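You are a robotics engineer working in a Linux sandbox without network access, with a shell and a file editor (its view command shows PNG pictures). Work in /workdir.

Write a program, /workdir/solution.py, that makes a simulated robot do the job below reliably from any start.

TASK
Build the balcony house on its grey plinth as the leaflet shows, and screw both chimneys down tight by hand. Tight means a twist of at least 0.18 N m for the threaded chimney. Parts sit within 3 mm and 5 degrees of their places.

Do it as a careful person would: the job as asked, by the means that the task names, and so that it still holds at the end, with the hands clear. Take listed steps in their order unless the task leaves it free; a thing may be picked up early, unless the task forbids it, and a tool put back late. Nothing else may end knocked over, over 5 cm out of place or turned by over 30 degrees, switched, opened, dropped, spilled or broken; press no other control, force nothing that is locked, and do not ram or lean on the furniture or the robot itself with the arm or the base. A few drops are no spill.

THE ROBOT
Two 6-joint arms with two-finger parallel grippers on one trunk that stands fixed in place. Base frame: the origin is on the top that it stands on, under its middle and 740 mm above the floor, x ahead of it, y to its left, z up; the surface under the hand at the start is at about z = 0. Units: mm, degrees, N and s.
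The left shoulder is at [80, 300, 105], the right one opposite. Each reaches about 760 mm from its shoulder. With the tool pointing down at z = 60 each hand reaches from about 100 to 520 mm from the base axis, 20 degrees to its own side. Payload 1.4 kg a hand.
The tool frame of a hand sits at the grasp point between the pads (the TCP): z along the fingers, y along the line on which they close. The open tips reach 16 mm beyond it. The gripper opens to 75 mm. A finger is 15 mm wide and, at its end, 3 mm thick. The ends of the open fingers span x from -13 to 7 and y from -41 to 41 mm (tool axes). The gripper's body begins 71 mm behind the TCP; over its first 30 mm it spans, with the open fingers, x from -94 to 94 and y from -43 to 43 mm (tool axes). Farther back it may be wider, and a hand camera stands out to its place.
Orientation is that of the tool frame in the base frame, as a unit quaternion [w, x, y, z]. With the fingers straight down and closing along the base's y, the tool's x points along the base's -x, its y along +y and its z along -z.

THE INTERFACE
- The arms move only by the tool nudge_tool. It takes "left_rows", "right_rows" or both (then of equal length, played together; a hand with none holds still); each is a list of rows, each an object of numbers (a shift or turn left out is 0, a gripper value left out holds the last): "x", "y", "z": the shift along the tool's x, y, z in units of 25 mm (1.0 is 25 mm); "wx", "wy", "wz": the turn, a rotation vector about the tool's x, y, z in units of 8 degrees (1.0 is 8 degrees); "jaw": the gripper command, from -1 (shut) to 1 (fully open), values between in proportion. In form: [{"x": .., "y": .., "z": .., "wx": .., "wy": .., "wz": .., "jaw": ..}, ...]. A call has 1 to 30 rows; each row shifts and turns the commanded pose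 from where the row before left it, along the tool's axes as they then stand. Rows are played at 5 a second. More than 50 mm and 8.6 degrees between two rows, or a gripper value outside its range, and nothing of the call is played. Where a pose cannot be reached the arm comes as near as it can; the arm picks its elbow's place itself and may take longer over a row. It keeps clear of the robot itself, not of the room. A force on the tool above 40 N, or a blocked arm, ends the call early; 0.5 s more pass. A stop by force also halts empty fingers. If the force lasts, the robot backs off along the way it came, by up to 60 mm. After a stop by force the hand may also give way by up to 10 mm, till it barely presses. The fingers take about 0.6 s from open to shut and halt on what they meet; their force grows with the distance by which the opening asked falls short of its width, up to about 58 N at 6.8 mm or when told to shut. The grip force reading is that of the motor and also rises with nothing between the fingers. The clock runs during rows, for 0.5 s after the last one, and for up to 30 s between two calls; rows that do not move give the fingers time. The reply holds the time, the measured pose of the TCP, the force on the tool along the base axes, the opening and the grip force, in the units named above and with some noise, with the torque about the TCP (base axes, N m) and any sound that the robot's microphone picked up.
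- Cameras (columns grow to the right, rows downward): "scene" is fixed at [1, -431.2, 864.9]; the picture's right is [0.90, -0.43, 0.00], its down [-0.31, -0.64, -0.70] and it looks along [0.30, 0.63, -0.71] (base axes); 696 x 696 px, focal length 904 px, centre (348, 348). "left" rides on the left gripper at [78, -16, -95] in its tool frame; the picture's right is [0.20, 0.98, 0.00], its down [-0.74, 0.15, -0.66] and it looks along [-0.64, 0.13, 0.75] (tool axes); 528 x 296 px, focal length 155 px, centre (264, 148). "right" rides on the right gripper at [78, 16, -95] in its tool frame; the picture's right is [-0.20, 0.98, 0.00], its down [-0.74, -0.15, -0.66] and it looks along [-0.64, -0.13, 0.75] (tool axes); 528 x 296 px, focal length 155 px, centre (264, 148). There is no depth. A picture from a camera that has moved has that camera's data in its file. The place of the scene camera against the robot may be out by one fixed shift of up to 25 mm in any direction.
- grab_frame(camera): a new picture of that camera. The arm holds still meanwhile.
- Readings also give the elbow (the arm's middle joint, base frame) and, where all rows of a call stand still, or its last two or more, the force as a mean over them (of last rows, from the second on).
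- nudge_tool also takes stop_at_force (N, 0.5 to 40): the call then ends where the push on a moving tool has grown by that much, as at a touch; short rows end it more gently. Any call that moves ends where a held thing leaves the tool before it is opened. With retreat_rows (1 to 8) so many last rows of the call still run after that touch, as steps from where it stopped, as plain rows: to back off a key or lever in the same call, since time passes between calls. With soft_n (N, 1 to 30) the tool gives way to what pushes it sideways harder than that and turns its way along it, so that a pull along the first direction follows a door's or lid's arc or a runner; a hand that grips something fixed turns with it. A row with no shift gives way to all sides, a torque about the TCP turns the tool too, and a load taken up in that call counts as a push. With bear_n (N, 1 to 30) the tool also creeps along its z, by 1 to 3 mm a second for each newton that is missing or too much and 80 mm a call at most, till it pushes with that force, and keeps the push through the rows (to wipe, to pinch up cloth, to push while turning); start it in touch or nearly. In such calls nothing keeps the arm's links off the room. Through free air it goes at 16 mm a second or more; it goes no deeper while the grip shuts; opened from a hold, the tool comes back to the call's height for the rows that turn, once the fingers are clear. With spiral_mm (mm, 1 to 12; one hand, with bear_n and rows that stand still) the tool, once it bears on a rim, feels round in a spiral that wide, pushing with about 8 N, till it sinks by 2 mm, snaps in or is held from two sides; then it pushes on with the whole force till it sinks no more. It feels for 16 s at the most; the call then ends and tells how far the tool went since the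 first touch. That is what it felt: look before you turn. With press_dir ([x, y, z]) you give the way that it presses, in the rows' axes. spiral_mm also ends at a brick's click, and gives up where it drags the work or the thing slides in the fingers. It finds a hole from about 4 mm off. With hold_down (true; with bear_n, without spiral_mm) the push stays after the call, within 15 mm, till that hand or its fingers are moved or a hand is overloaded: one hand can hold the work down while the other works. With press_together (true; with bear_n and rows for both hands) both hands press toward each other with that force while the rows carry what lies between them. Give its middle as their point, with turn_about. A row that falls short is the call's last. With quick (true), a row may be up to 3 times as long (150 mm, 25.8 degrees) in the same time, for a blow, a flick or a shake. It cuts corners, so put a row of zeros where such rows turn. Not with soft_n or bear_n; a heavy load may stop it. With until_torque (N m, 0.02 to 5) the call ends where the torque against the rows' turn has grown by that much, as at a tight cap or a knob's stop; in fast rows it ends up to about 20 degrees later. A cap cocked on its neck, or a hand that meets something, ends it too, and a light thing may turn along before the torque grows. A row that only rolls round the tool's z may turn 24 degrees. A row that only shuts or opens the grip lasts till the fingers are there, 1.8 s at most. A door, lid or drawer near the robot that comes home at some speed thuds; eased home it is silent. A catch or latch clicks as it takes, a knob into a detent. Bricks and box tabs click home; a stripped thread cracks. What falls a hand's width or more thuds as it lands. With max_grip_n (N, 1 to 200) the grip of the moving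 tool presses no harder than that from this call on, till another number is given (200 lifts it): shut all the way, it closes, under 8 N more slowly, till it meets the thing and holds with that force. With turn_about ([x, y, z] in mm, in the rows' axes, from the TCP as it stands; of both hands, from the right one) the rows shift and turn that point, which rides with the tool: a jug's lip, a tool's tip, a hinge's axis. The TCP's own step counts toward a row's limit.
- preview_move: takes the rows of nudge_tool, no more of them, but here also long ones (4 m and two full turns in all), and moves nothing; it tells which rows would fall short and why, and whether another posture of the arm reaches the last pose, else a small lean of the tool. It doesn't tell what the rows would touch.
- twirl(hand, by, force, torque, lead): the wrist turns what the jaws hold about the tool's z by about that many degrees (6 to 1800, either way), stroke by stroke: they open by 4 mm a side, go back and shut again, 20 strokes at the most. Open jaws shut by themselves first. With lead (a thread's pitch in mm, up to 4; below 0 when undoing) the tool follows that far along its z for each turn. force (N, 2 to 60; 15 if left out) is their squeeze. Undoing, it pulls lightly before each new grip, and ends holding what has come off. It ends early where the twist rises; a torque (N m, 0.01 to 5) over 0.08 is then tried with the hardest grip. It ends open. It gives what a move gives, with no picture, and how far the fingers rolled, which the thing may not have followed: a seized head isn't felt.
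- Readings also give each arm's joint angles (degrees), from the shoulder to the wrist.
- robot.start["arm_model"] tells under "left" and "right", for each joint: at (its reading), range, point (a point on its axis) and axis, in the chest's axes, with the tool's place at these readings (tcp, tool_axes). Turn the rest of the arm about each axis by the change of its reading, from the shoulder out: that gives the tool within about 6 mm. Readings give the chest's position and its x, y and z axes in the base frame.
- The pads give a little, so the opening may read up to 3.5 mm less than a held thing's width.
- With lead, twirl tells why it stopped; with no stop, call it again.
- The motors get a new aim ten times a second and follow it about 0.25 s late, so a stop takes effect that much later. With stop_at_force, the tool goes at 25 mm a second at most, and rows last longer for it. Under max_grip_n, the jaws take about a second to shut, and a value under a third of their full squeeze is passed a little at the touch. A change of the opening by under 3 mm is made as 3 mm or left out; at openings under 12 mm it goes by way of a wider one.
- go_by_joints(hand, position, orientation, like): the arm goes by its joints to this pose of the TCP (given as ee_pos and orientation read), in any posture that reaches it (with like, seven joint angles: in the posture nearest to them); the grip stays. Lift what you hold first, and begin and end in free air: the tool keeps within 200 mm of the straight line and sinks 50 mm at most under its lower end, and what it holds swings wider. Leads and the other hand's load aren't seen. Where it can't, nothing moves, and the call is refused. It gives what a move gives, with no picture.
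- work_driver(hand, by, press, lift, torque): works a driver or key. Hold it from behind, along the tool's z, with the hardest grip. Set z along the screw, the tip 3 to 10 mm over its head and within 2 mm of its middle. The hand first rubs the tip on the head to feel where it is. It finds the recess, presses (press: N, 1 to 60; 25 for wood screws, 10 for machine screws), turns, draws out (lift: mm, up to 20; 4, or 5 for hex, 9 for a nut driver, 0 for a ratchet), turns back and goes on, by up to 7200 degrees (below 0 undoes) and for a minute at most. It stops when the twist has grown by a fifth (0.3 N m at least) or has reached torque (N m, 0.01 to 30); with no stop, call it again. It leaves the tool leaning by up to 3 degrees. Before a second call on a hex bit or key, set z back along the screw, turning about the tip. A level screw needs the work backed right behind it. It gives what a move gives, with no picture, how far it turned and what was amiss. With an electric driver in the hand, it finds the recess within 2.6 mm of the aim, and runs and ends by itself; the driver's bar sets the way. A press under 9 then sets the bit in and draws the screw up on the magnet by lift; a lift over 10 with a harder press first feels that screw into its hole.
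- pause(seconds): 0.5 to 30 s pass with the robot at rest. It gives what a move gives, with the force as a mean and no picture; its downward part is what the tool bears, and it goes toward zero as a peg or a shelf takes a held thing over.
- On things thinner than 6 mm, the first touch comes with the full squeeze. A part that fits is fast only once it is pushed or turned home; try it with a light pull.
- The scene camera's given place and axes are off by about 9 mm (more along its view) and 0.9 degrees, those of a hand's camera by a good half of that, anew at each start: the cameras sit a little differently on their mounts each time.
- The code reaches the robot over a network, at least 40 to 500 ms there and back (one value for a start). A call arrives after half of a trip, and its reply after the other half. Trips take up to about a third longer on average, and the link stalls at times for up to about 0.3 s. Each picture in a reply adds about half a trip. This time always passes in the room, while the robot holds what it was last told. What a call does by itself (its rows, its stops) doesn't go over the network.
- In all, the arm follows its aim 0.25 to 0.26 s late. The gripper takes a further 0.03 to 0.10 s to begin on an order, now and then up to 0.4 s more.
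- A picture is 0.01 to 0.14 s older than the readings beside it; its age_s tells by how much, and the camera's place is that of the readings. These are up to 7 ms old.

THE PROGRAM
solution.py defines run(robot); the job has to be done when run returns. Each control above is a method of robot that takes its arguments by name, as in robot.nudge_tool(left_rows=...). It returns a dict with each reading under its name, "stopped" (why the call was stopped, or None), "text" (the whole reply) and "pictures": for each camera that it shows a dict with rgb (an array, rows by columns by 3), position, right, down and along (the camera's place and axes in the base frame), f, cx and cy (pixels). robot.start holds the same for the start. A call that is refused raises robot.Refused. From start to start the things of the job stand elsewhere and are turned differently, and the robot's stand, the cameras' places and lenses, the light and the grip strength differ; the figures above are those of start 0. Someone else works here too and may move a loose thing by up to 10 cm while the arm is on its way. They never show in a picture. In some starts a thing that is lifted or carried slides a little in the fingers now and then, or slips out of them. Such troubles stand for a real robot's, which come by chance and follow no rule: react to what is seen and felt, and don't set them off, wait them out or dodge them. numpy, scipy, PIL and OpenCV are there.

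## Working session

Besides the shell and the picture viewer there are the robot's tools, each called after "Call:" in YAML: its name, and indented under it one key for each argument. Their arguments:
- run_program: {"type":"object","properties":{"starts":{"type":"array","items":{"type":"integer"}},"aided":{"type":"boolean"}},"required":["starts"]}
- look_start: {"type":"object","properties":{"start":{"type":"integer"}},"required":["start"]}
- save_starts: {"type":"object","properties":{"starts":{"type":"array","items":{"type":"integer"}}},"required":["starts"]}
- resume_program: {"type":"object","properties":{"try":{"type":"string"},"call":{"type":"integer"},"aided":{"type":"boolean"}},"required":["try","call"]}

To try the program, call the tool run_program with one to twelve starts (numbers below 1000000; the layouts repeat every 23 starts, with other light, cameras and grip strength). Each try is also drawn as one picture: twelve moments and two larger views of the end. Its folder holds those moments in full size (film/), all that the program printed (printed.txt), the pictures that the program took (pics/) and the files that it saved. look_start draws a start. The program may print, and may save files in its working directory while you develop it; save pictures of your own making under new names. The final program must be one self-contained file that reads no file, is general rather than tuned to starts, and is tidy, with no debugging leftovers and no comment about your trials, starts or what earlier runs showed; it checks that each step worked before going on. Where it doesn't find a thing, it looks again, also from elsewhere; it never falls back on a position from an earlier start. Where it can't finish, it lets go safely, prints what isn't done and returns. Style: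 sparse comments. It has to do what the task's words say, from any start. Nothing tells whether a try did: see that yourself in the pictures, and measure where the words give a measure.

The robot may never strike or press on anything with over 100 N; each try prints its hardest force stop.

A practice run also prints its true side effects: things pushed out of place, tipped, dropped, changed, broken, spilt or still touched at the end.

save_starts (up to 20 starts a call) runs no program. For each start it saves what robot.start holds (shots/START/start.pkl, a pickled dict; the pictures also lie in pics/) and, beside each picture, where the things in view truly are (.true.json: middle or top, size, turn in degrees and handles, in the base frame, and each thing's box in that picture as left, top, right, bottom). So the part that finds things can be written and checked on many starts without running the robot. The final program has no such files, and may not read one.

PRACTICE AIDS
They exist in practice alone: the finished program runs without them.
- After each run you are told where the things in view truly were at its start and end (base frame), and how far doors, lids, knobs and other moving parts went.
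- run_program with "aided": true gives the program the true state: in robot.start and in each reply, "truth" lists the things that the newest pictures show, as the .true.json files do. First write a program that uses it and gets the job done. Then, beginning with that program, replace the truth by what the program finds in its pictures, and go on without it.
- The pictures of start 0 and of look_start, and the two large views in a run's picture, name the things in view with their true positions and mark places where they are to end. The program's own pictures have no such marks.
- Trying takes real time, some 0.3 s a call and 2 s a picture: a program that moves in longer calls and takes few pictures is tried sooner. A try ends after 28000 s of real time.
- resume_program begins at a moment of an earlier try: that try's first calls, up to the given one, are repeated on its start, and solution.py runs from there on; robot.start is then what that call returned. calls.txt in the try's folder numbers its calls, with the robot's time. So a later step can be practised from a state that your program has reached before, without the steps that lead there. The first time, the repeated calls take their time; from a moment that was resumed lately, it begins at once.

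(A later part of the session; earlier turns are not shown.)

Call:
run_program:
  starts: [191,193,195,196,197,199,200,201,203,208,210,211]
  aided: true

```text
start 191: the program ran to its end; ended at 1450 s after 1053 calls; force stops 0; side effects: none; picture: runs/044_start191/film.png
truly, at the start (base frame, mm): house plinth middle [378.0, -181.0, 106.0], turned 27.0 degrees; ground storey middle [237.0, 196.0, 35.0], turned 60.0 degrees; balcony floor middle [318.0, 7.0, 9.0], turned -90.0 degrees; upper storey middle [497.0, 75.0, 36.0], turned -177.0 degrees; tiled roof middle [379.0, 269.0, 18.0], turned 86.0 degrees; house door middle [430.0, -405.0, 38.0], turned -90.0 degrees; balcony shutter middle [430.0, -347.0, 38.0], turned -90.0 degrees; balcony shutter middle [430.0, -463.0, 38.0], turned -90.0 degrees; baluster middle [481.0, -514.0, 20.0], turned -62.0 degrees; baluster middle [473.0, -359.0, 20.0], turned -126.0 degrees; baluster middle [556.0, -498.0, 20.0], turned 82.0 degrees; handrail middle [162.0, -131.0, 6.0], turned -78.0 degrees; threaded chimney middle [239.0, -149.0, 15.0], turned -106.0 degrees; lacquer tin middle [490.0, 345.0, 31.0], turned -90.0 degrees; leaflet middle [611.0, -237.0, 133.0], turned -94.0 degrees; lacquer tin middle [590.0, 330.0, 31.0], turned -90.0 degrees
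truly, at the end (base frame, mm): house plinth middle [378.0, -181.0, 106.0], turned -14.0 degrees; ground storey middle [385.0, -154.0, 55.0], turned -14.0 degrees; balcony floor middle [378.0, -175.0, 99.0], turned -14.0 degrees; upper storey middle [384.0, -154.0, 133.0], turned -14.0 degrees; tiled roof middle [384.0, -153.0, 187.0], turned -14.0 degrees; baluster middle [317.0, -199.0, 118.0], turned 156.0 degrees; handrail middle [369.0, -212.0, 135.0], turned 166.0 degrees; threaded chimney middle [341.0, -143.0, 220.0], turned -94.0 degrees; threaded chimney middle [428.0, -165.0, 220.0], turned -60.0 degrees; bus bonnet middle [222.0, -605.0, 14.0], turned -90.0 degrees; wheel set middle [225.0, -688.0, 20.0], turned -90.0 degrees; wheel set middle [317.0, -688.0, 20.0], turned -90.0 degrees; bus roof middle [380.0, -605.0, 13.0], turned 0.0 degrees; bus bumper middle [407.0, -686.0, 7.0], turned -90.0 degrees; bus chassis middle [215.0, -880.0, 19.0], turned -90.0 degrees
Setback: the upper storey slipped out of the fingers
The house is built and both chimneys are tight.

start 193: the program ran to its end; ended at 1096 s after 813 calls; force stops 0; side effects: none; picture: runs/044_start193/film.png
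truly, at the start (base frame, mm): house plinth middle [432.0, 205.0, 106.0], turned 175.0 degrees; ground storey middle [178.0, 442.0, 35.0], turned 101.0 degrees; balcony floor middle [300.0, 446.0, 9.0], turned -93.0 degrees; upper storey middle [463.0, 364.0, 36.0], turned -99.0 degrees; tiled roof middle [479.0, 576.0, 18.0], turned -89.0 degrees; house door middle [430.0, -5.0, 38.0], turned -90.0 degrees; balcony shutter middle [430.0, 53.0, 38.0], turned -90.0 degrees; balcony shutter middle [430.0, -63.0, 38.0], turned -90.0 degrees; baluster middle [411.0, -122.0, 20.0], turned -103.0 degrees; baluster middle [307.0, 32.0, 20.0], turned -19.0 degrees; baluster middle [233.0, 18.0, 20.0], turned 158.0 degrees; baluster middle [173.0, 172.0, 20.0], turned -125.0 degrees; handrail middle [385.0, 389.0, 6.0], turned -90.0 degrees; threaded chimney middle [146.0, 224.0, 15.0], turned 81.0 degrees; threaded chimney middle [222.0, 132.0, 15.0], turned -35.0 degrees; bus bumper middle [407.0, -286.0, 7.0], turned -90.0 degrees
truly, at the end (base frame, mm): house plinth middle [388.0, 188.0, 106.0], turned -166.0 degrees; ground storey middle [396.0, 161.0, 55.0], turned -166.0 degrees; balcony floor middle [389.0, 182.0, 99.0], turned -166.0 degrees; upper storey middle [395.0, 161.0, 133.0], turned -166.0 degrees; tiled roof middle [395.0, 162.0, 187.0], turned -166.0 degrees; house door middle [392.0, 176.0, 57.0], turned -166.0 degrees; balcony shutter middle [420.0, 182.0, 133.0], turned -166.0 degrees; balcony shutter middle [363.0, 168.0, 133.0], turned -166.0 degrees; baluster middle [328.0, 206.0, 118.0], turned -44.0 degrees; baluster middle [433.0, 231.0, 118.0], turned -121.0 degrees; baluster middle [363.0, 214.0, 118.0], turned -152.0 degrees; baluster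 middle [398.0, 223.0, 118.0], turned 128.0 degrees; handrail middle [381.0, 219.0, 135.0], turned -166.0 degrees; threaded chimney middle [351.0, 150.0, 220.0], turned 143.0 degrees; threaded chimney middle [439.0, 172.0, 220.0], turned -77.0 degrees; bus chassis middle [215.0, -480.0, 19.0], turned -90.0 degrees
Setback: the upper storey slipped out of the fingers
Setback: the baluster slipped out of the fingers
The house is built and both chimneys are tight.

start 195: the program ran to its end; ended at 1076 s after 816 calls; force stops 0; side effects: none; picture: runs/044_start195/film.png
truly, at the start (base frame, mm): house plinth middle [395.0, 221.0, 106.0], turned -94.0 degrees; ground storey middle [298.0, 590.0, 35.0], turned -19.0 degrees; balcony floor middle [213.0, 417.0, 9.0], turned -128.0 degrees; upper storey middle [454.0, 362.0, 36.0], turned 6.0 degrees; tiled roof middle [526.0, 562.0, 18.0], turned -157.0 degrees; house door middle [430.0, -5.0, 38.0], turned -90.0 degrees; balcony shutter middle [430.0, 53.0, 38.0], turned -90.0 degrees; balcony shutter middle [430.0, -63.0, 38.0], turned -90.0 degrees; baluster middle [532.0, -83.0, 20.0], turned -13.0 degrees; baluster middle [511.0, 153.0, 20.0], turned -146.0 degrees; baluster middle [392.0, 103.0, 20.0], turned 26.0 degrees; baluster middle [314.0, 84.0, 20.0], turned 88.0 degrees; handrail middle [228.0, 129.0, 6.0], turned 96.0 degrees; threaded chimney middle [295.0, 269.0, 15.0], turned 133.0 degrees; threaded chimney middle [290.0, 185.0, 15.0], turned -165.0 degrees; bus bumper middle [407.0, -286.0, 7.0], turned -90.0 degrees
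truly, at the end (base frame, mm): house plinth middle [407.0, 312.0, 106.0], turned -36.0 degrees; ground storey middle [424.0, 335.0, 55.0], turned -36.0 degrees; balcony floor middle [410.0, 317.0, 99.0], turned -36.0 degrees; upper storey middle [423.0, 336.0, 133.0], turned -36.0 degrees; tiled roof middle [423.0, 335.0, 187.0], turned 144.0 degrees; house door middle [415.0, 322.0, 57.0], turned -36.0 degrees; balcony shutter middle [390.0, 341.0, 133.0], turned -36.0 degrees; balcony shutter middle [437.0, 306.0, 133.0], turned -36.0 degrees; baluster middle [433.0, 256.0, 118.0], turned 3.0 degrees; baluster middle [373.0, 297.0, 118.0], turned -150.0 degrees; baluster middle [344.0, 319.0, 118.0], turned 42.0 degrees; baluster middle [402.0, 277.0, 118.0], turned 123.0 degrees; handrail middle [388.0, 287.0, 135.0], turned 144.0 degrees; threaded chimney middle [387.0, 361.0, 220.0], turned 101.0 degrees; threaded chimney middle [460.0, 309.0, 220.0], turned 138.0 degrees
Setback: the floor is not where it was
Setback: the upper storey slipped out of the fingers
The house is built and both chimneys are tight.

start 196: the program ran to its end; ended at 1088 s after 850 calls; force stops 0; side effects: none; picture: runs/044_start196/film.png
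truly, at the start (base frame, mm): house plinth middle [373.0, -220.0, 106.0], turned -88.0 degrees; ground storey middle [566.0, 175.0, 35.0], turned 128.0 degrees; balcony floor middle [271.0, -16.0, 9.0], turned -161.0 degrees; upper storey middle [491.0, -31.0, 36.0], turned -84.0 degrees; tiled roof middle [290.0, 248.0, 18.0], turned -166.0 degrees; house door middle [430.0, -405.0, 38.0], turned -90.0 degrees; balcony shutter middle [430.0, -347.0, 38.0], turned -90.0 degrees; balcony shutter middle [430.0, -463.0, 38.0], turned -90.0 degrees; baluster middle [492.0, -286.0, 20.0], turned 61.0 degrees; baluster middle [508.0, -249.0, 20.0], turned -81.0 degrees; baluster middle [247.0, -154.0, 20.0], turned 119.0 degrees; handrail middle [398.0, -39.0, 6.0], turned -94.0 degrees; threaded chimney middle [242.0, -235.0, 15.0], turned 30.0 degrees; threaded chimney middle [232.0, -363.0, 15.0], turned -90.0 degrees; lacquer tin middle [490.0, 345.0, 31.0], turned -90.0 degrees; lacquer tin middle [590.0, 330.0, 31.0], turned -90.0 degrees
truly, at the end (base frame, mm): house plinth middle [380.0, -184.0, 106.0], turned -124.0 degrees; ground storey middle [403.0, -200.0, 55.0], turned -124.0 degrees; balcony floor middle [383.0, -188.0, 99.0], turned -124.0 degrees; upper storey middle [402.0, -200.0, 133.0], turned -124.0 degrees; tiled roof middle [402.0, -199.0, 187.0], turned 56.0 degrees; house door middle [391.0, -191.0, 57.0], turned -124.0 degrees; balcony shutter middle [407.0, -166.0, 133.0], turned -124.0 degrees; balcony shutter middle [373.0, -216.0, 133.0], turned -124.0 degrees; baluster middle [343.0, -182.0, 118.0], turned 71.0 degrees; baluster middle [322.0, -212.0, 118.0], turned -16.0 degrees; baluster middle [362.0, -152.0, 118.0], turned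 -84.0 degrees; baluster middle [382.0, -122.0, 118.0], turned 110.0 degrees; handrail middle [352.0, -167.0, 135.0], turned -124.0 degrees; threaded chimney middle [428.0, -162.0, 220.0], turned 59.0 degrees; threaded chimney middle [378.0, -237.0, 220.0], turned -80.0 degrees; bus bonnet middle [222.0, -605.0, 14.0], turned -90.0 degrees
Setback: the chimney is not where it was
The house is built and both chimneys are tight.

start 197: the program ran to its end; ended at 1101 s after 786 calls; force stops 0; side effects: none; picture: runs/044_start197/film.png
truly, at the start (base frame, mm): house plinth middle [412.0, -198.0, 106.0], turned 57.0 degrees; ground storey middle [142.0, 91.0, 35.0], turned -96.0 degrees; balcony floor middle [283.0, 15.0, 9.0], turned 30.0 degrees; upper storey middle [542.0, 107.0, 36.0], turned -20.0 degrees; tiled roof middle [326.0, 234.0, 18.0], turned -86.0 degrees; house door middle [430.0, -405.0, 38.0], turned -90.0 degrees; balcony shutter middle [430.0, -347.0, 38.0], turned -90.0 degrees; balcony shutter middle [430.0, -463.0, 38.0], turned -90.0 degrees; baluster middle [418.0, -499.0, 20.0], turned 15.0 degrees; baluster middle [282.0, -262.0, 20.0], turned -77.0 degrees; baluster middle [235.0, -399.0, 20.0], turned 28.0 degrees; baluster middle [260.0, -332.0, 20.0], turned 66.0 degrees; handrail middle [426.0, 4.0, 6.0], turned -80.0 degrees; threaded chimney middle [160.0, -216.0, 15.0], turned 9.0 degrees; threaded chimney middle [238.0, -287.0, 15.0], turned 13.0 degrees; lacquer tin middle [490.0, 345.0, 31.0], turned -90.0 degrees
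truly, at the end (base frame, mm): house plinth middle [386.0, -192.0, 106.0], turned -20.0 degrees; ground storey middle [396.0, -165.0, 55.0], turned -20.0 degrees; balcony floor middle [387.0, -186.0, 99.0], turned -19.0 degrees; upper storey middle [395.0, -166.0, 133.0], turned -20.0 degrees; tiled roof middle [395.0, -166.0, 187.0], turned 160.0 degrees; balcony shutter middle [418.0, -189.0, 133.0], turned -20.0 degrees; baluster middle [426.0, -239.0, 118.0], turned 109.0 degrees; baluster middle [324.0, -203.0, 118.0], turned -128.0 degrees; baluster middle [392.0, -227.0, 118.0], turned 62.0 degrees; baluster middle [358.0, -215.0, 118.0], turned -20.0 degrees; handrail middle [375.0, -222.0, 135.0], turned 161.0 degrees; threaded chimney middle [438.0, -181.0, 220.0], turned -117.0 degrees; threaded chimney middle [353.0, -150.0, 220.0], turned 74.0 degrees; bus bonnet middle [222.0, -605.0, 14.0], turned -90.0 degrees; wheel set middle [225.0, -688.0, 20.0], turned -90.0 degrees; wheel set middle [317.0, -688.0, 20.0], turned -90.0 degrees
The house is built and both chimneys are tight.

start 199: the program ran to its end; ended at 1333 s after 911 calls; force stops 0; side effects: none; picture: runs/044_start199/film.png
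truly, at the start (base frame, mm): house plinth middle [338.0, -190.0, 106.0], turned -94.0 degrees; ground storey middle [114.0, -45.0, 35.0], turned 85.0 degrees; balcony floor middle [312.0, 5.0, 9.0], turned -90.0 degrees; upper storey middle [470.0, 8.0, 36.0], turned -99.0 degrees; tiled roof middle [401.0, 199.0, 18.0], turned -128.0 degrees; house door middle [430.0, -405.0, 38.0], turned -90.0 degrees; balcony shutter middle [430.0, -347.0, 38.0], turned -90.0 degrees; balcony shutter middle [430.0, -463.0, 38.0], turned -90.0 degrees; baluster middle [167.0, -341.0, 20.0], turned -171.0 degrees; baluster middle [488.0, -267.0, 20.0], turned -130.0 degrees; baluster middle [235.0, -200.0, 20.0], turned 101.0 degrees; baluster middle [490.0, -235.0, 20.0], turned -168.0 degrees; handrail middle [398.0, 12.0, 6.0], turned -85.0 degrees; threaded chimney middle [180.0, -161.0, 15.0], turned -97.0 degrees; threaded chimney middle [188.0, -258.0, 15.0], turned 87.0 degrees; lacquer tin middle [490.0, 345.0, 31.0], turned -90.0 degrees
truly, at the end (base frame, mm): house plinth middle [391.0, -186.0, 106.0], turned -126.0 degrees; ground storey middle [413.0, -203.0, 55.0], turned -126.0 degrees; balcony floor middle [395.0, -191.0, 99.0], turned -126.0 degrees; upper storey middle [414.0, -202.0, 133.0], turned -126.0 degrees; tiled roof middle [413.0, -203.0, 187.0], turned -126.0 degrees; house door middle [401.0, -194.0, 57.0], turned -126.0 degrees; balcony shutter middle [419.0, -170.0, 133.0], turned -126.0 degrees; balcony shutter middle [384.0, -216.0, 133.0], turned -126.0 degrees; baluster middle [333.0, -212.0, 118.0], turned 54.0 degrees; baluster middle [354.0, -183.0, 118.0], turned 107.0 degrees; baluster middle [375.0, -154.0, 118.0], turned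 -176.0 degrees; baluster middle [397.0, -125.0, 118.0], turned 158.0 degrees; handrail middle [365.0, -168.0, 135.0], turned -126.0 degrees; threaded chimney middle [440.0, -167.0, 220.0], turned -125.0 degrees; threaded chimney middle [387.0, -239.0, 220.0], turned -36.0 degrees; bus bonnet middle [222.0, -605.0, 14.0], turned -90.0 degrees
Setback: the roof slipped out of the fingers
The house is built and both chimneys are tight.

start 200: the program ran to its end; ended at 1299 s after 831 calls; force stops 0; side effects: none; picture: runs/044_start200/film.png
truly, at the start (base frame, mm): house plinth middle [423.0, -189.0, 106.0], turned 11.0 degrees; ground storey middle [250.0, 163.0, 35.0], turned 5.0 degrees; balcony floor middle [195.0, 9.0, 9.0], turned -62.0 degrees; upper storey middle [581.0, 168.0, 36.0], turned -96.0 degrees; tiled roof middle [256.0, 286.0, 18.0], turned 6.0 degrees; house door middle [430.0, -405.0, 38.0], turned -90.0 degrees; balcony shutter middle [430.0, -347.0, 38.0], turned -90.0 degrees; balcony shutter middle [430.0, -463.0, 38.0], turned -90.0 degrees; baluster middle [504.0, -323.0, 20.0], turned 152.0 degrees; baluster middle [310.0, -303.0, 20.0], turned 42.0 degrees; baluster middle [278.0, -139.0, 20.0], turned 172.0 degrees; baluster middle [496.0, -470.0, 20.0], turned 22.0 degrees; handrail middle [233.0, -208.0, 6.0], turned 171.0 degrees; threaded chimney middle [206.0, -141.0, 15.0], turned -26.0 degrees; threaded chimney middle [163.0, -286.0, 15.0], turned 88.0 degrees; lacquer tin middle [490.0, 345.0, 31.0], turned -90.0 degrees
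truly, at the end (base frame, mm): house plinth middle [410.0, -188.0, 106.0], turned -18.0 degrees; ground storey middle [420.0, -161.0, 55.0], turned -18.0 degrees; balcony floor middle [411.0, -183.0, 99.0], turned -18.0 degrees; upper storey middle [418.0, -161.0, 133.0], turned -17.0 degrees; tiled roof middle [418.0, -161.0, 187.0], turned 162.0 degrees; house door middle [416.0, -176.0, 57.0], turned -18.0 degrees; balcony shutter middle [386.0, -168.0, 133.0], turned -17.0 degrees; balcony shutter middle [443.0, -185.0, 133.0], turned -18.0 degrees; baluster middle [417.0, -225.0, 118.0], turned 155.0 degrees; baluster middle [451.0, -235.0, 118.0], turned 37.0 degrees; handrail middle [400.0, -219.0, 135.0], turned 162.0 degrees; threaded chimney middle [376.0, -148.0, 220.0], turned -9.0 degrees; threaded chimney middle [462.0, -175.0, 220.0], turned 25.0 degrees; bus bonnet middle [222.0, -605.0, 14.0], turned -90.0 degrees; wheel set middle [225.0, -688.0, 20.0], turned -90.0 degrees; wheel set middle [317.0, -688.0, 20.0], turned -90.0 degrees
The house is built and both chimneys are tight.

start 201: the program ran to its end; ended at 1668 s after 1040 calls; force stops 0; side effects: none; picture: runs/044_start201/film.png
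truly, at the start (base frame, mm): house plinth middle [385.0, 102.0, 106.0], turned -92.0 degrees; ground storey middle [271.0, 468.0, 35.0], turned 158.0 degrees; balcony floor middle [307.0, 310.0, 9.0], turned -93.0 degrees; upper storey middle [471.0, 292.0, 36.0], turned -90.0 degrees; tiled roof middle [593.0, 463.0, 18.0], turned 164.0 degrees; house door middle [430.0, -105.0, 38.0], turned -90.0 degrees; balcony shutter middle [430.0, -47.0, 38.0], turned -90.0 degrees; balcony shutter middle [430.0, -163.0, 38.0], turned -90.0 degrees; baluster middle [498.0, -207.0, 20.0], turned -130.0 degrees; baluster middle [278.0, 138.0, 20.0], turned 19.0 degrees; baluster middle [491.0, 112.0, 20.0], turned 45.0 degrees; baluster middle [473.0, -4.0, 20.0], turned 87.0 degrees; handrail middle [396.0, 290.0, 6.0], turned 84.0 degrees; threaded chimney middle [160.0, 89.0, 15.0], turned 148.0 degrees; threaded chimney middle [191.0, 25.0, 15.0], turned 91.0 degrees; bus roof middle [380.0, -305.0, 13.0], turned 0.0 degrees
truly, at the end (base frame, mm): house plinth middle [378.0, 93.0, 106.0], turned -72.0 degrees; ground storey middle [405.0, 101.0, 55.0], turned -71.0 degrees; balcony floor middle [384.0, 95.0, 99.0], turned -73.0 degrees; upper storey middle [404.0, 101.0, 133.0], turned -73.0 degrees; tiled roof middle [405.0, 102.0, 187.0], turned 107.0 degrees; house door middle [391.0, 95.0, 57.0], turned -71.0 degrees; balcony shutter middle [381.0, 125.0, 133.0], turned -73.0 degrees; balcony shutter middle [399.0, 68.0, 133.0], turned -73.0 degrees; baluster middle [364.0, 32.0, 118.0], turned -109.0 degrees; baluster middle [332.0, 135.0, 118.0], turned 19.0 degrees; baluster middle [343.0, 101.0, 118.0], turned 56.0 degrees; baluster middle [355.0,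 66.0, 118.0], turned 6.0 degrees; handrail middle [349.0, 84.0, 135.0], turned 107.0 degrees; threaded chimney middle [419.0, 59.0, 220.0], turned -161.0 degrees; threaded chimney middle [391.0, 145.0, 220.0], turned 111.0 degrees; bus chassis middle [215.0, -580.0, 19.0], turned -90.0 degrees
Setback: the ground storey could not be reached
Setback: the ground storey could not be reached
Setback: the ground storey could not be reached
Setback: the ground storey could not be reached
Setback: the chimney is not where it was
The house is built and both chimneys are tight.

start 203: the program ran to its end; ended at 1210 s after 823 calls; force stops 0; side effects: none; picture: runs/044_start203/film.png
truly, at the start (base frame, mm): house plinth middle [445.0, -217.0, 106.0], turned -108.0 degrees; ground storey middle [273.0, 269.0, 35.0], turned 137.0 degrees; balcony floor middle [266.0, -21.0, 9.0], turned -97.0 degrees; upper storey middle [479.0, -11.0, 36.0], turned 70.0 degrees; tiled roof middle [525.0, 189.0, 18.0], turned 152.0 degrees; house door middle [430.0, -405.0, 38.0], turned -90.0 degrees; balcony shutter middle [430.0, -347.0, 38.0], turned -90.0 degrees; balcony shutter middle [430.0, -463.0, 38.0], turned -90.0 degrees; baluster middle [224.0, -509.0, 20.0], turned -92.0 degrees; baluster middle [308.0, -326.0, 20.0], turned 136.0 degrees; baluster middle [394.0, -520.0, 20.0], turned 128.0 degrees; baluster middle [512.0, -397.0, 20.0], turned 162.0 degrees; handrail middle [374.0, 3.0, 6.0], turned -84.0 degrees; threaded chimney middle [276.0, -185.0, 15.0], turned 98.0 degrees; threaded chimney middle [242.0, -371.0, 15.0], turned -32.0 degrees; bus bonnet middle [222.0, -605.0, 14.0], turned -90.0 degrees
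truly, at the end (base frame, mm): house plinth middle [418.0, -189.0, 106.0], turned -128.0 degrees; ground storey middle [441.0, -206.0, 55.0], turned -128.0 degrees; balcony floor middle [423.0, -193.0, 99.0], turned -128.0 degrees; upper storey middle [440.0, -205.0, 133.0], turned -128.0 degrees; tiled roof middle [439.0, -206.0, 187.0], turned 52.0 degrees; house door middle [429.0, -196.0, 57.0], turned -128.0 degrees; balcony shutter middle [445.0, -172.0, 133.0], turned -128.0 degrees; balcony shutter middle [409.0, -219.0, 133.0], turned -128.0 degrees; baluster middle [360.0, -213.0, 118.0], turned -163.0 degrees; baluster middle [427.0, -128.0, 118.0], turned 39.0 degrees; baluster middle [382.0, -184.0, 118.0], turned -161.0 degrees; baluster middle [405.0, -156.0, 118.0], turned -147.0 degrees; handrail middle [394.0, -170.0, 135.0], turned -128.0 degrees; threaded chimney middle [468.0, -171.0, 220.0], turned 100.0 degrees; threaded chimney middle [413.0, -242.0, 220.0], turned -88.0 degrees; bus bonnet middle [222.0, -605.0, 14.0], turned -90.0 degrees
The house is built and both chimneys are tight.

start 208: the program ran to its end; ended at 1108 s after 759 calls; force stops 0; side effects: none; picture: runs/044_start208/film.png
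truly, at the start (base frame, mm): house plinth middle [384.0, -216.0, 106.0], turned -91.0 degrees; ground storey middle [114.0, -7.0, 35.0], turned 96.0 degrees; balcony floor middle [348.0, 7.0, 9.0], turned -92.0 degrees; upper storey middle [498.0, -169.0, 36.0], turned -94.0 degrees; tiled roof middle [513.0, 127.0, 18.0], turned 30.0 degrees; house door middle [430.0, -405.0, 38.0], turned -90.0 degrees; balcony shutter middle [430.0, -347.0, 38.0], turned -90.0 degrees; balcony shutter middle [430.0, -463.0, 38.0], turned -90.0 degrees; baluster middle [557.0, -494.0, 20.0], turned 163.0 degrees; baluster middle [497.0, -320.0, 20.0], turned -62.0 degrees; baluster middle [271.0, -176.0, 20.0], turned -49.0 degrees; baluster middle [605.0, -444.0, 20.0], turned 168.0 degrees; handrail middle [338.0, 185.0, 6.0], turned 119.0 degrees; threaded chimney middle [244.0, -223.0, 15.0], turned 150.0 degrees; threaded chimney middle [285.0, -363.0, 15.0], turned 92.0 degrees; lacquer tin middle [490.0, 345.0, 31.0], turned -90.0 degrees
truly, at the end (base frame, mm): house plinth middle [402.0, -201.0, 106.0], turned -125.0 degrees; ground storey middle [425.0, -217.0, 55.0], turned -125.0 degrees; balcony floor middle [405.0, -204.0, 99.0], turned -125.0 degrees; upper storey middle [424.0, -216.0, 133.0], turned -125.0 degrees; tiled roof middle [424.0, -215.0, 187.0], turned 55.0 degrees; house door middle [413.0, -208.0, 57.0], turned -125.0 degrees; balcony shutter middle [428.0, -183.0, 133.0], turned -125.0 degrees; balcony shutter middle [394.0, -233.0, 133.0], turned -125.0 degrees; baluster middle [344.0, -227.0, 118.0], turned -122.0 degrees; baluster middle [384.0, -168.0, 118.0], turned -31.0 degrees; baluster middle [405.0, -139.0, 118.0], turned -70.0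 degrees; baluster middle [364.0, -197.0, 118.0], turned 176.0 degrees; handrail middle [374.0, -183.0, 135.0], turned 55.0 degrees; threaded chimney middle [451.0, -180.0, 220.0], turned 52.0 degrees; threaded chimney middle [399.0, -254.0, 220.0], turned 52.0 degrees; bus bonnet middle [222.0, -605.0, 14.0], turned -90.0 degrees
The house is built and both chimneys are tight.

start 210: the program ran to its end; ended at 1379 s after 891 calls; force stops 0; side effects: none; picture: runs/044_start210/film.png
truly, at the start (base frame, mm): house plinth middle [365.0, -190.0, 106.0], turned 2.0 degrees; ground storey middle [171.0, 199.0, 35.0], turned 72.0 degrees; balcony floor middle [268.0, 33.0, 9.0], turned 18.0 degrees; upper storey middle [479.0, 11.0, 36.0], turned -97.0 degrees; tiled roof middle [373.0, 252.0, 18.0], turned -73.0 degrees; house door middle [430.0, -405.0, 38.0], turned -90.0 degrees; balcony shutter middle [430.0, -347.0, 38.0], turned -90.0 degrees; balcony shutter middle [430.0, -463.0, 38.0], turned -90.0 degrees; baluster middle [299.0, -288.0, 20.0], turned -50.0 degrees; baluster middle [314.0, -343.0, 20.0], turned 97.0 degrees; baluster middle [509.0, -256.0, 20.0], turned 107.0 degrees; baluster middle [534.0, -494.0, 20.0], turned 97.0 degrees; handrail middle [418.0, -13.0, 6.0], turned -90.0 degrees; threaded chimney middle [170.0, -194.0, 15.0], turned -61.0 degrees; threaded chimney middle [221.0, -168.0, 15.0], turned -138.0 degrees; lacquer tin middle [490.0, 345.0, 31.0], turned -90.0 degrees
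truly, at the end (base frame, mm): house plinth middle [385.0, -171.0, 106.0], turned -14.0 degrees; ground storey middle [391.0, -144.0, 55.0], turned -14.0 degrees; balcony floor middle [385.0, -166.0, 99.0], turned -14.0 degrees; upper storey middle [391.0, -145.0, 133.0], turned -14.0 degrees; tiled roof middle [391.0, -144.0, 187.0], turned -14.0 degrees; baluster middle [324.0, -189.0, 118.0], turned -121.0 degrees; handrail middle [376.0, -203.0, 135.0], turned 166.0 degrees; threaded chimney middle [435.0, -155.0, 220.0], turned -14.0 degrees; threaded chimney middle [348.0, -133.0, 220.0], turned -106.0 degrees; bus bonnet middle [222.0, -605.0, 14.0], turned -90.0 degrees; wheel set middle [225.0, -688.0, 20.0], turned -90.0 degrees; wheel set middle [317.0, -688.0, 20.0], turned -90.0 degrees; bus roof middle [380.0, -605.0, 13.0], turned 0.0 degrees; bus bumper middle [407.0, -686.0, 7.0], turned -90.0 degrees; bus chassis middle [215.0, -880.0, 19.0], turned -90.0 degrees
Setback: the upper storey slipped out of the fingers
Setback: a part has been moved
Setback: a part has been moved
Setback: a part has been moved
Setback: a part has been moved
The house is built and both chimneys are tight.

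start 211: the program ran to its end; ended at 1457 s after 805 calls; force stops 0; side effects: none; picture: runs/044_start211/film.png
truly, at the start (base frame, mm): house plinth middle [412.0, -196.0, 106.0], turned -105.0 degrees; ground storey middle [182.0, 181.0, 35.0], turned 90.0 degrees; balcony floor middle [296.0, 1.0, 9.0], turned -93.0 degrees; upper storey middle [470.0, 23.0, 36.0], turned -88.0 degrees; tiled roof middle [364.0, 216.0, 18.0], turned -112.0 degrees; house door middle [430.0, -405.0, 38.0], turned -90.0 degrees; balcony shutter middle [430.0, -347.0, 38.0], turned -90.0 degrees; balcony shutter middle [430.0, -463.0, 38.0], turned -90.0 degrees; baluster middle [277.0, -355.0, 20.0], turned 152.0 degrees; baluster middle [258.0, -182.0, 20.0], turned 43.0 degrees; baluster middle [319.0, -390.0, 6.0], turned -90.0 degrees; baluster middle [228.0, -251.0, 20.0], turned 45.0 degrees; handrail middle [416.0, 24.0, 6.0], turned 88.0 degrees; threaded chimney middle [161.0, -108.0, 15.0], turned 101.0 degrees; threaded chimney middle [218.0, -349.0, 15.0], turned -124.0 degrees; lacquer tin middle [490.0, 345.0, 31.0], turned -90.0 degrees
truly, at the end (base frame, mm): house plinth middle [381.0, -179.0, 106.0], turned -128.0 degrees; ground storey middle [404.0, -195.0, 55.0], turned -128.0 degrees; balcony floor middle [384.0, -182.0, 99.0], turned -128.0 degrees; upper storey middle [402.0, -195.0, 133.0], turned -128.0 degrees; tiled roof middle [402.0, -196.0, 187.0], turned -128.0 degrees; house door middle [392.0, -185.0, 57.0], turned -128.0 degrees; balcony shutter middle [409.0, -162.0, 133.0], turned -128.0 degrees; balcony shutter middle [372.0, -209.0, 133.0], turned -128.0 degrees; baluster middle [344.0, -174.0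, 118.0], turned 50.0 degrees; baluster middle [388.0, -116.0, 118.0], turned 15.0 degrees; baluster middle [322.0, -202.0, 118.0], turned 8.0 degrees; baluster middle [366.0, -145.0, 118.0], turned 109.0 degrees; handrail middle [354.0, -159.0, 135.0], turned 53.0 degrees; threaded chimney middle [431.0, -160.0, 220.0], turned -28.0 degrees; threaded chimney middle [375.0, -231.0, 220.0], turned -91.0 degrees; bus bonnet middle [222.0, -605.0, 14.0], turned -90.0 degrees
The house is built and both chimneys are tight.
```

```bash
cd /workdir; grep -B8 SETBACK runs/044_start201/log.txt | cut -c1-220 | head -80; python lfmove.py 044 2>&1 | tail -15; cat e041.txt | head -20
```

```text
     hold try 0 0.81 173.28 [-0.16 -0.02  0.21  0.06 -0.11  0.  ]
[99 197s cpu24] hold ground storey [-0.51 -0.15 -0.62 -0.02  0.04  0.16] [3.8] [array([  0.81, 173.28])]
[103 201s cpu24] lower -2.5 [3.04 1.41 2.61] [ 0.59 -0.95 -0.12] [-0.2 -0.8  0.8]
[107 205s cpu24] refind ground storey [ 2.82  0.75 -0.06  0.09 -0.01 -0.09] [0.86 0.82] [  0.86   0.99 133.4 ]
[107 205s cpu24] LEG ground storey left final pinch [-54.     1.65  40.  ] lean 56.0 [ 0.   16.26  0.    0.  ]
[109 208s cpu24] refind ground storey [ 0.2   0.8  -0.08 -0.06 -0.08  0.02] [0.87 0.83] [ 0.87  0.63 92.44]
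[113 212s cpu24] refind ground storey [ 0.34  0.15 -0.02  0.07 -0.01 -0.07] [0.63] [ 0.79  0.3  86.04]
[115 214s cpu24] HEARD left hand out of reach, approached as far as the arm can: row 2 (row 2: the arm would meet the robot's body; short by 10.0 mm and 0.0 degrees)
[115 214s cpu24] SETBACK the ground storey could not be reached
--
     paint lead 2.42
[140 267s cpu40] located ground storey 0.74 [247.56 466.99  35.02] [-0.  0.  1.] 0.0 0
[140 267s cpu40] searched [247.93 468.27  25.  ] []
[140 267s cpu40] LEG ground storey left final pinch [-54.     1.65  40.  ] lean 42.0 [ 0.   17.87  0.    0.  ]
[143 289s cpu40] refind ground storey [ 0.05  1.16  0.08  0.05 -0.03  0.13] [0.87 0.83] [  0.87   0.92 142.51]
     still moving [1.04 0.26]
[146 291s cpu40] refind ground storey [ 0.05  0.05 -0.04  0.03 -0.   -0.08] [0.88] [  0.88   0.82 157.97]
[148 293s cpu41] HEARD left hand out of reach, approached as far as the arm can: row 2 (row 2: the arm would meet the robot's body; short by 11.0 mm and 0.0 degrees)
[148 293s cpu41] SETBACK the ground storey could not be reached
--
     reading ground storey [array([25.94,  0.75]), array([12.53,  0.35]), array([11.18,  0.36]), array([20.9 ,  0.54]), array([13.26,  0.38]), array([7.16, 0.2 ]), array([9.09, 0.28]), array([12.19,  0.32])]
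     paint lead 2.36
[170 341s cpu52] located ground storey 0.75 [247.42 467.02  35.02] [-0. -0.  1.] 0.0 0
[170 341s cpu52] searched [247.46 468.16  25.  ] []
[170 341s cpu52] LEG ground storey left final pinch [-54.     1.65  40.  ] lean 56.0 [ 1.  25.7  0.   0. ]
[172 354s cpu52] refind ground storey [ 0.34  0.91 -0.08  0.05 -0.09  0.2 ] [0.85 0.81] [ 0.85  0.55 88.95]
[174 356s cpu52] refind ground storey [ 0.68 -0.09 -0.09  0.07 -0.04 -0.17] [0.69] [ 0.8   0.37 85.9 ]
[176 358s cpu53] HEARD left hand out of reach, approached as far as the arm can: row 2 (row 2: the arm would meet the robot's body; short by 11.0 mm and 0.0 degrees)
[176 358s cpu53] SETBACK the ground storey could not be reached
--
     reading ground storey [array([25.59,  0.73]), array([13.48,  0.41]), array([12.23,  0.43]), array([20.62,  0.52]), array([13.63,  0.38]), array([7.79, 0.24]), array([11.01,  0.37]), array([12.3 ,  0.32])]
     paint lead 2.41
[199 414s cpu65] located ground storey 0.73 [248.1  467.53  35.02] [ 0. -0.  1.] 0.0 0
[199 414s cpu66] searched [248.26 467.9   25.  ] []
[199 414s cpu66] LEG ground storey left final pinch [-54.     1.65  52.  ] lean 42.0 [ 1.   28.18  0.    0.  ]
[202 433s cpu66] refind ground storey [-0.66  0.64  0.08  0.05 -0.03  0.57] [0.88 0.83] [  0.87   0.93 136.93]
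[204 434s cpu66] refind ground storey [-0.11  0.25  0.03  0.02 -0.   -0.02] [0.86] [  0.86   0.83 157.48]
[209 439s cpu66] HEARD left hand out of reach, approached as far as the arm can: row 2 (row 2: the arm would meet the robot's body; short by 4.0 mm and 0.0 degrees)
[209 439s cpu66] SETBACK the ground storey could not be reached
--
[675 1031s cpu110]    TRUE rel [-0.53 -0.49  0.5 ] -180.0 tilt 0 est [-0.13 -0.68  1.23]  plinth [379.0, 92.0, 106.0] -72.0
[679 1034s cpu110] house [ 0.6  -0.88 -0.19 -0.07  0.05 -0.1 ] [0.79] [array([ 0.63, 29.36]), array([  0.8 , 326.23])]
[679 1034s cpu110] gauge roof [-0.29 -0.01  0.55  0.46 -0.34  0.13] 0.77 [(0.77, 0.6), (0.72, 1.1), (0.5, 4.2)] [  0.5    0.83 234.85]
[679 1034s cpu110]    TRUE rel [-0.22  0.46  0.5 ] -180.0 tilt 0 est [-0.4  -0.16  0.55]  plinth [379.0, 92.0, 106.0] -72.0
[679 1034s cpu110] LEG chimney left final pinch [ 0.  0. 20.] lean 42.0 [ 0.   13.52  0.    0.  ]
     still moving [0.64 0.29]
[682 1038s cpu111] refind chimney [ 0.24  0.45 -0.14 -0.02 -0.   -0.44] [0.81 0.77] [ 0.81  0.73 66.52]
[687 1043s cpu111] refind chimney [ 0.12 -0.03 -0.01 -0.   -0.   -0.09] [0.03] [ 0.05  0.02 71.89]
[687 1043s cpu111] SETBACK the chimney is not where it was
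044 191:0.2(138) 193:0.1(363) 195:0.2(235) 196:0.1(205)/0.1(160) 197:0.1(130)/0.0(62) 199:0.2(156)/0.1(139) 200:0.1(156)/0.1(58) 201:0.1(337) 203:0.1(286)/0.1(113) 208:0.2(288)/0.2(103) 210:0.2(180)/0.2(17) 211:0.1(105)/0.1(91)
165;390 -185 -122;g 414 -201 55 -123;f 393 -189 99 -122;u 414 -200 133 -123;r 413 -199 187 -122;d 400 -193 57 -123;h 362 -169 135 58;c 437 -162 220;c 389 -238 220
166;399 210 -54;g 422 226 55 -55;f 404 213 99 -54;u 422 226 133 -55;r 423 227 187 126;d 409 218 57 -55;s 392 241 133 -55;s 427 192 133 -55;b 405 147 118;b 362 205 118;b 384 176 118;b 342 235 118;h 373 190 135 126;c 449 190 220;c 396 263 220
167;402 222 -55;g 425 238 55 -56;f 406 225 99 -55;u 426 237 133 -56;r 426 237 187 -56;d 413 229 57 -56;s 397 253 133 -56;s 430 204 133 -56;b 406 160 118;b 345 249 118;b 386 189 118;b 365 219 118;h 375 204 135 -55;c 399 275 220;c 451 201 220
168;384 -180 -15;g 391 -153 55 -15;f 385 -175 99 -15;u 390 -154 133 -15;r 390 -153 187 -15;s 357 -160 133 -15;s 415 -176 133 -15;b 392 -217 118;b 323 -198 118;b 357 -207 118;b 427 -225 118;h 375 -211 135 165;c 348 -142 220;c 435 -165 220
169;409 193 -55;g 432 208 55 -56;f 413 196 99 -56;u 432 209 133 -57;r 432 208 187 124;d 420 200 57 -56;s 402 225 133 -57;s 435 175 133 -57;b 412 131 118;b 351 220 118;b 372 190 118;b 393 161 118;h 382 176 135 124;c 457 172 220;c 406 246 220
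170;390 184 -165;g 397 158 55 -165;f 390 178 99 -165;u 396 158 133 -165;r 397 158 187 -165;d 394 172 57 -165;s 421 180 133 -165;s 363 164 133 -165;b 328 200 118;b 434 228 118;b 363 209 118;b 398 218 118;h 381 214 135 -166;c 353 145 220;c 440 168 220
171;391 141 -65;g 417 153 55 -65;f 396 143 99 -66;u 416 153 133 -65;r 418 153 187 -65;d 402 146 57 -65;s 389 174 133 -65;s 416 120 133 -65;b 370 111 118;b 340 177 118;b 355 144 118;b 384 78 118;h 362 127 135 115;c 436 113 220;c 398 194 220
172;421 229 -154;g 433 204 55 -155;f 423 223 99 -154;u 433 204 133 -154;r 434 204 187 -154;d 426 217 57 -155;s 453 231 133 -154;s 400 205 133 -154;b 358 234 118;b 455 280 118;b 423 265 118;b 390 249 118;h 407 257 135 -154;c 474 223 220;c 393 184 220
173;389 -200 -125;g 412 -216 55 -126;f 393 -203 99 -125;u 411 -216 133 -125;r 411 -216 187 55;d 400 -206 57 -126;s 415 -183 133 -125;s 382 -233 133 -125;b 352 -197 118;b 331 -226 118;b 372 -167 118;b 393 -137 118;h 362 -182 135 -125;c 438 -179 220;c 386 -253 220
174;396 -198 -20;g 406 -171 55 -20;f 398 -192 99 -20;u 406 -172 133 -20;r 406 -172 187 160;b 334 -209 118;h 386 -227 135 161;c 448 -186 220;c 363 -156 220
175;388 199 -56;g 411 214 55 -57;f 392 202 99 -57;u 412 214 133 -57;r 412 214 187 -57;d 399 206 57 -57;s 382 230 133 -57;s 416 180 133 -57;b 390 137 118;b 371 166 118;b 350 197 118;b 331 227 118;h 360 182 135 -57;c 436 177 220;c 386 252 220
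176;396 -187 -132;g 416 -204 55 -132;f 399 -190 99 -131;u 416 -206 133 -132;r 416 -204 187 -132;s 425 -173 133 -132;s 385 -218 133 -132;b 336 -206 118;b 383 -153 118;b 359 -179 118;b 407 -126 118;h 371 -165 135 -131;c 446 -172 220;c 386 -239 220
```

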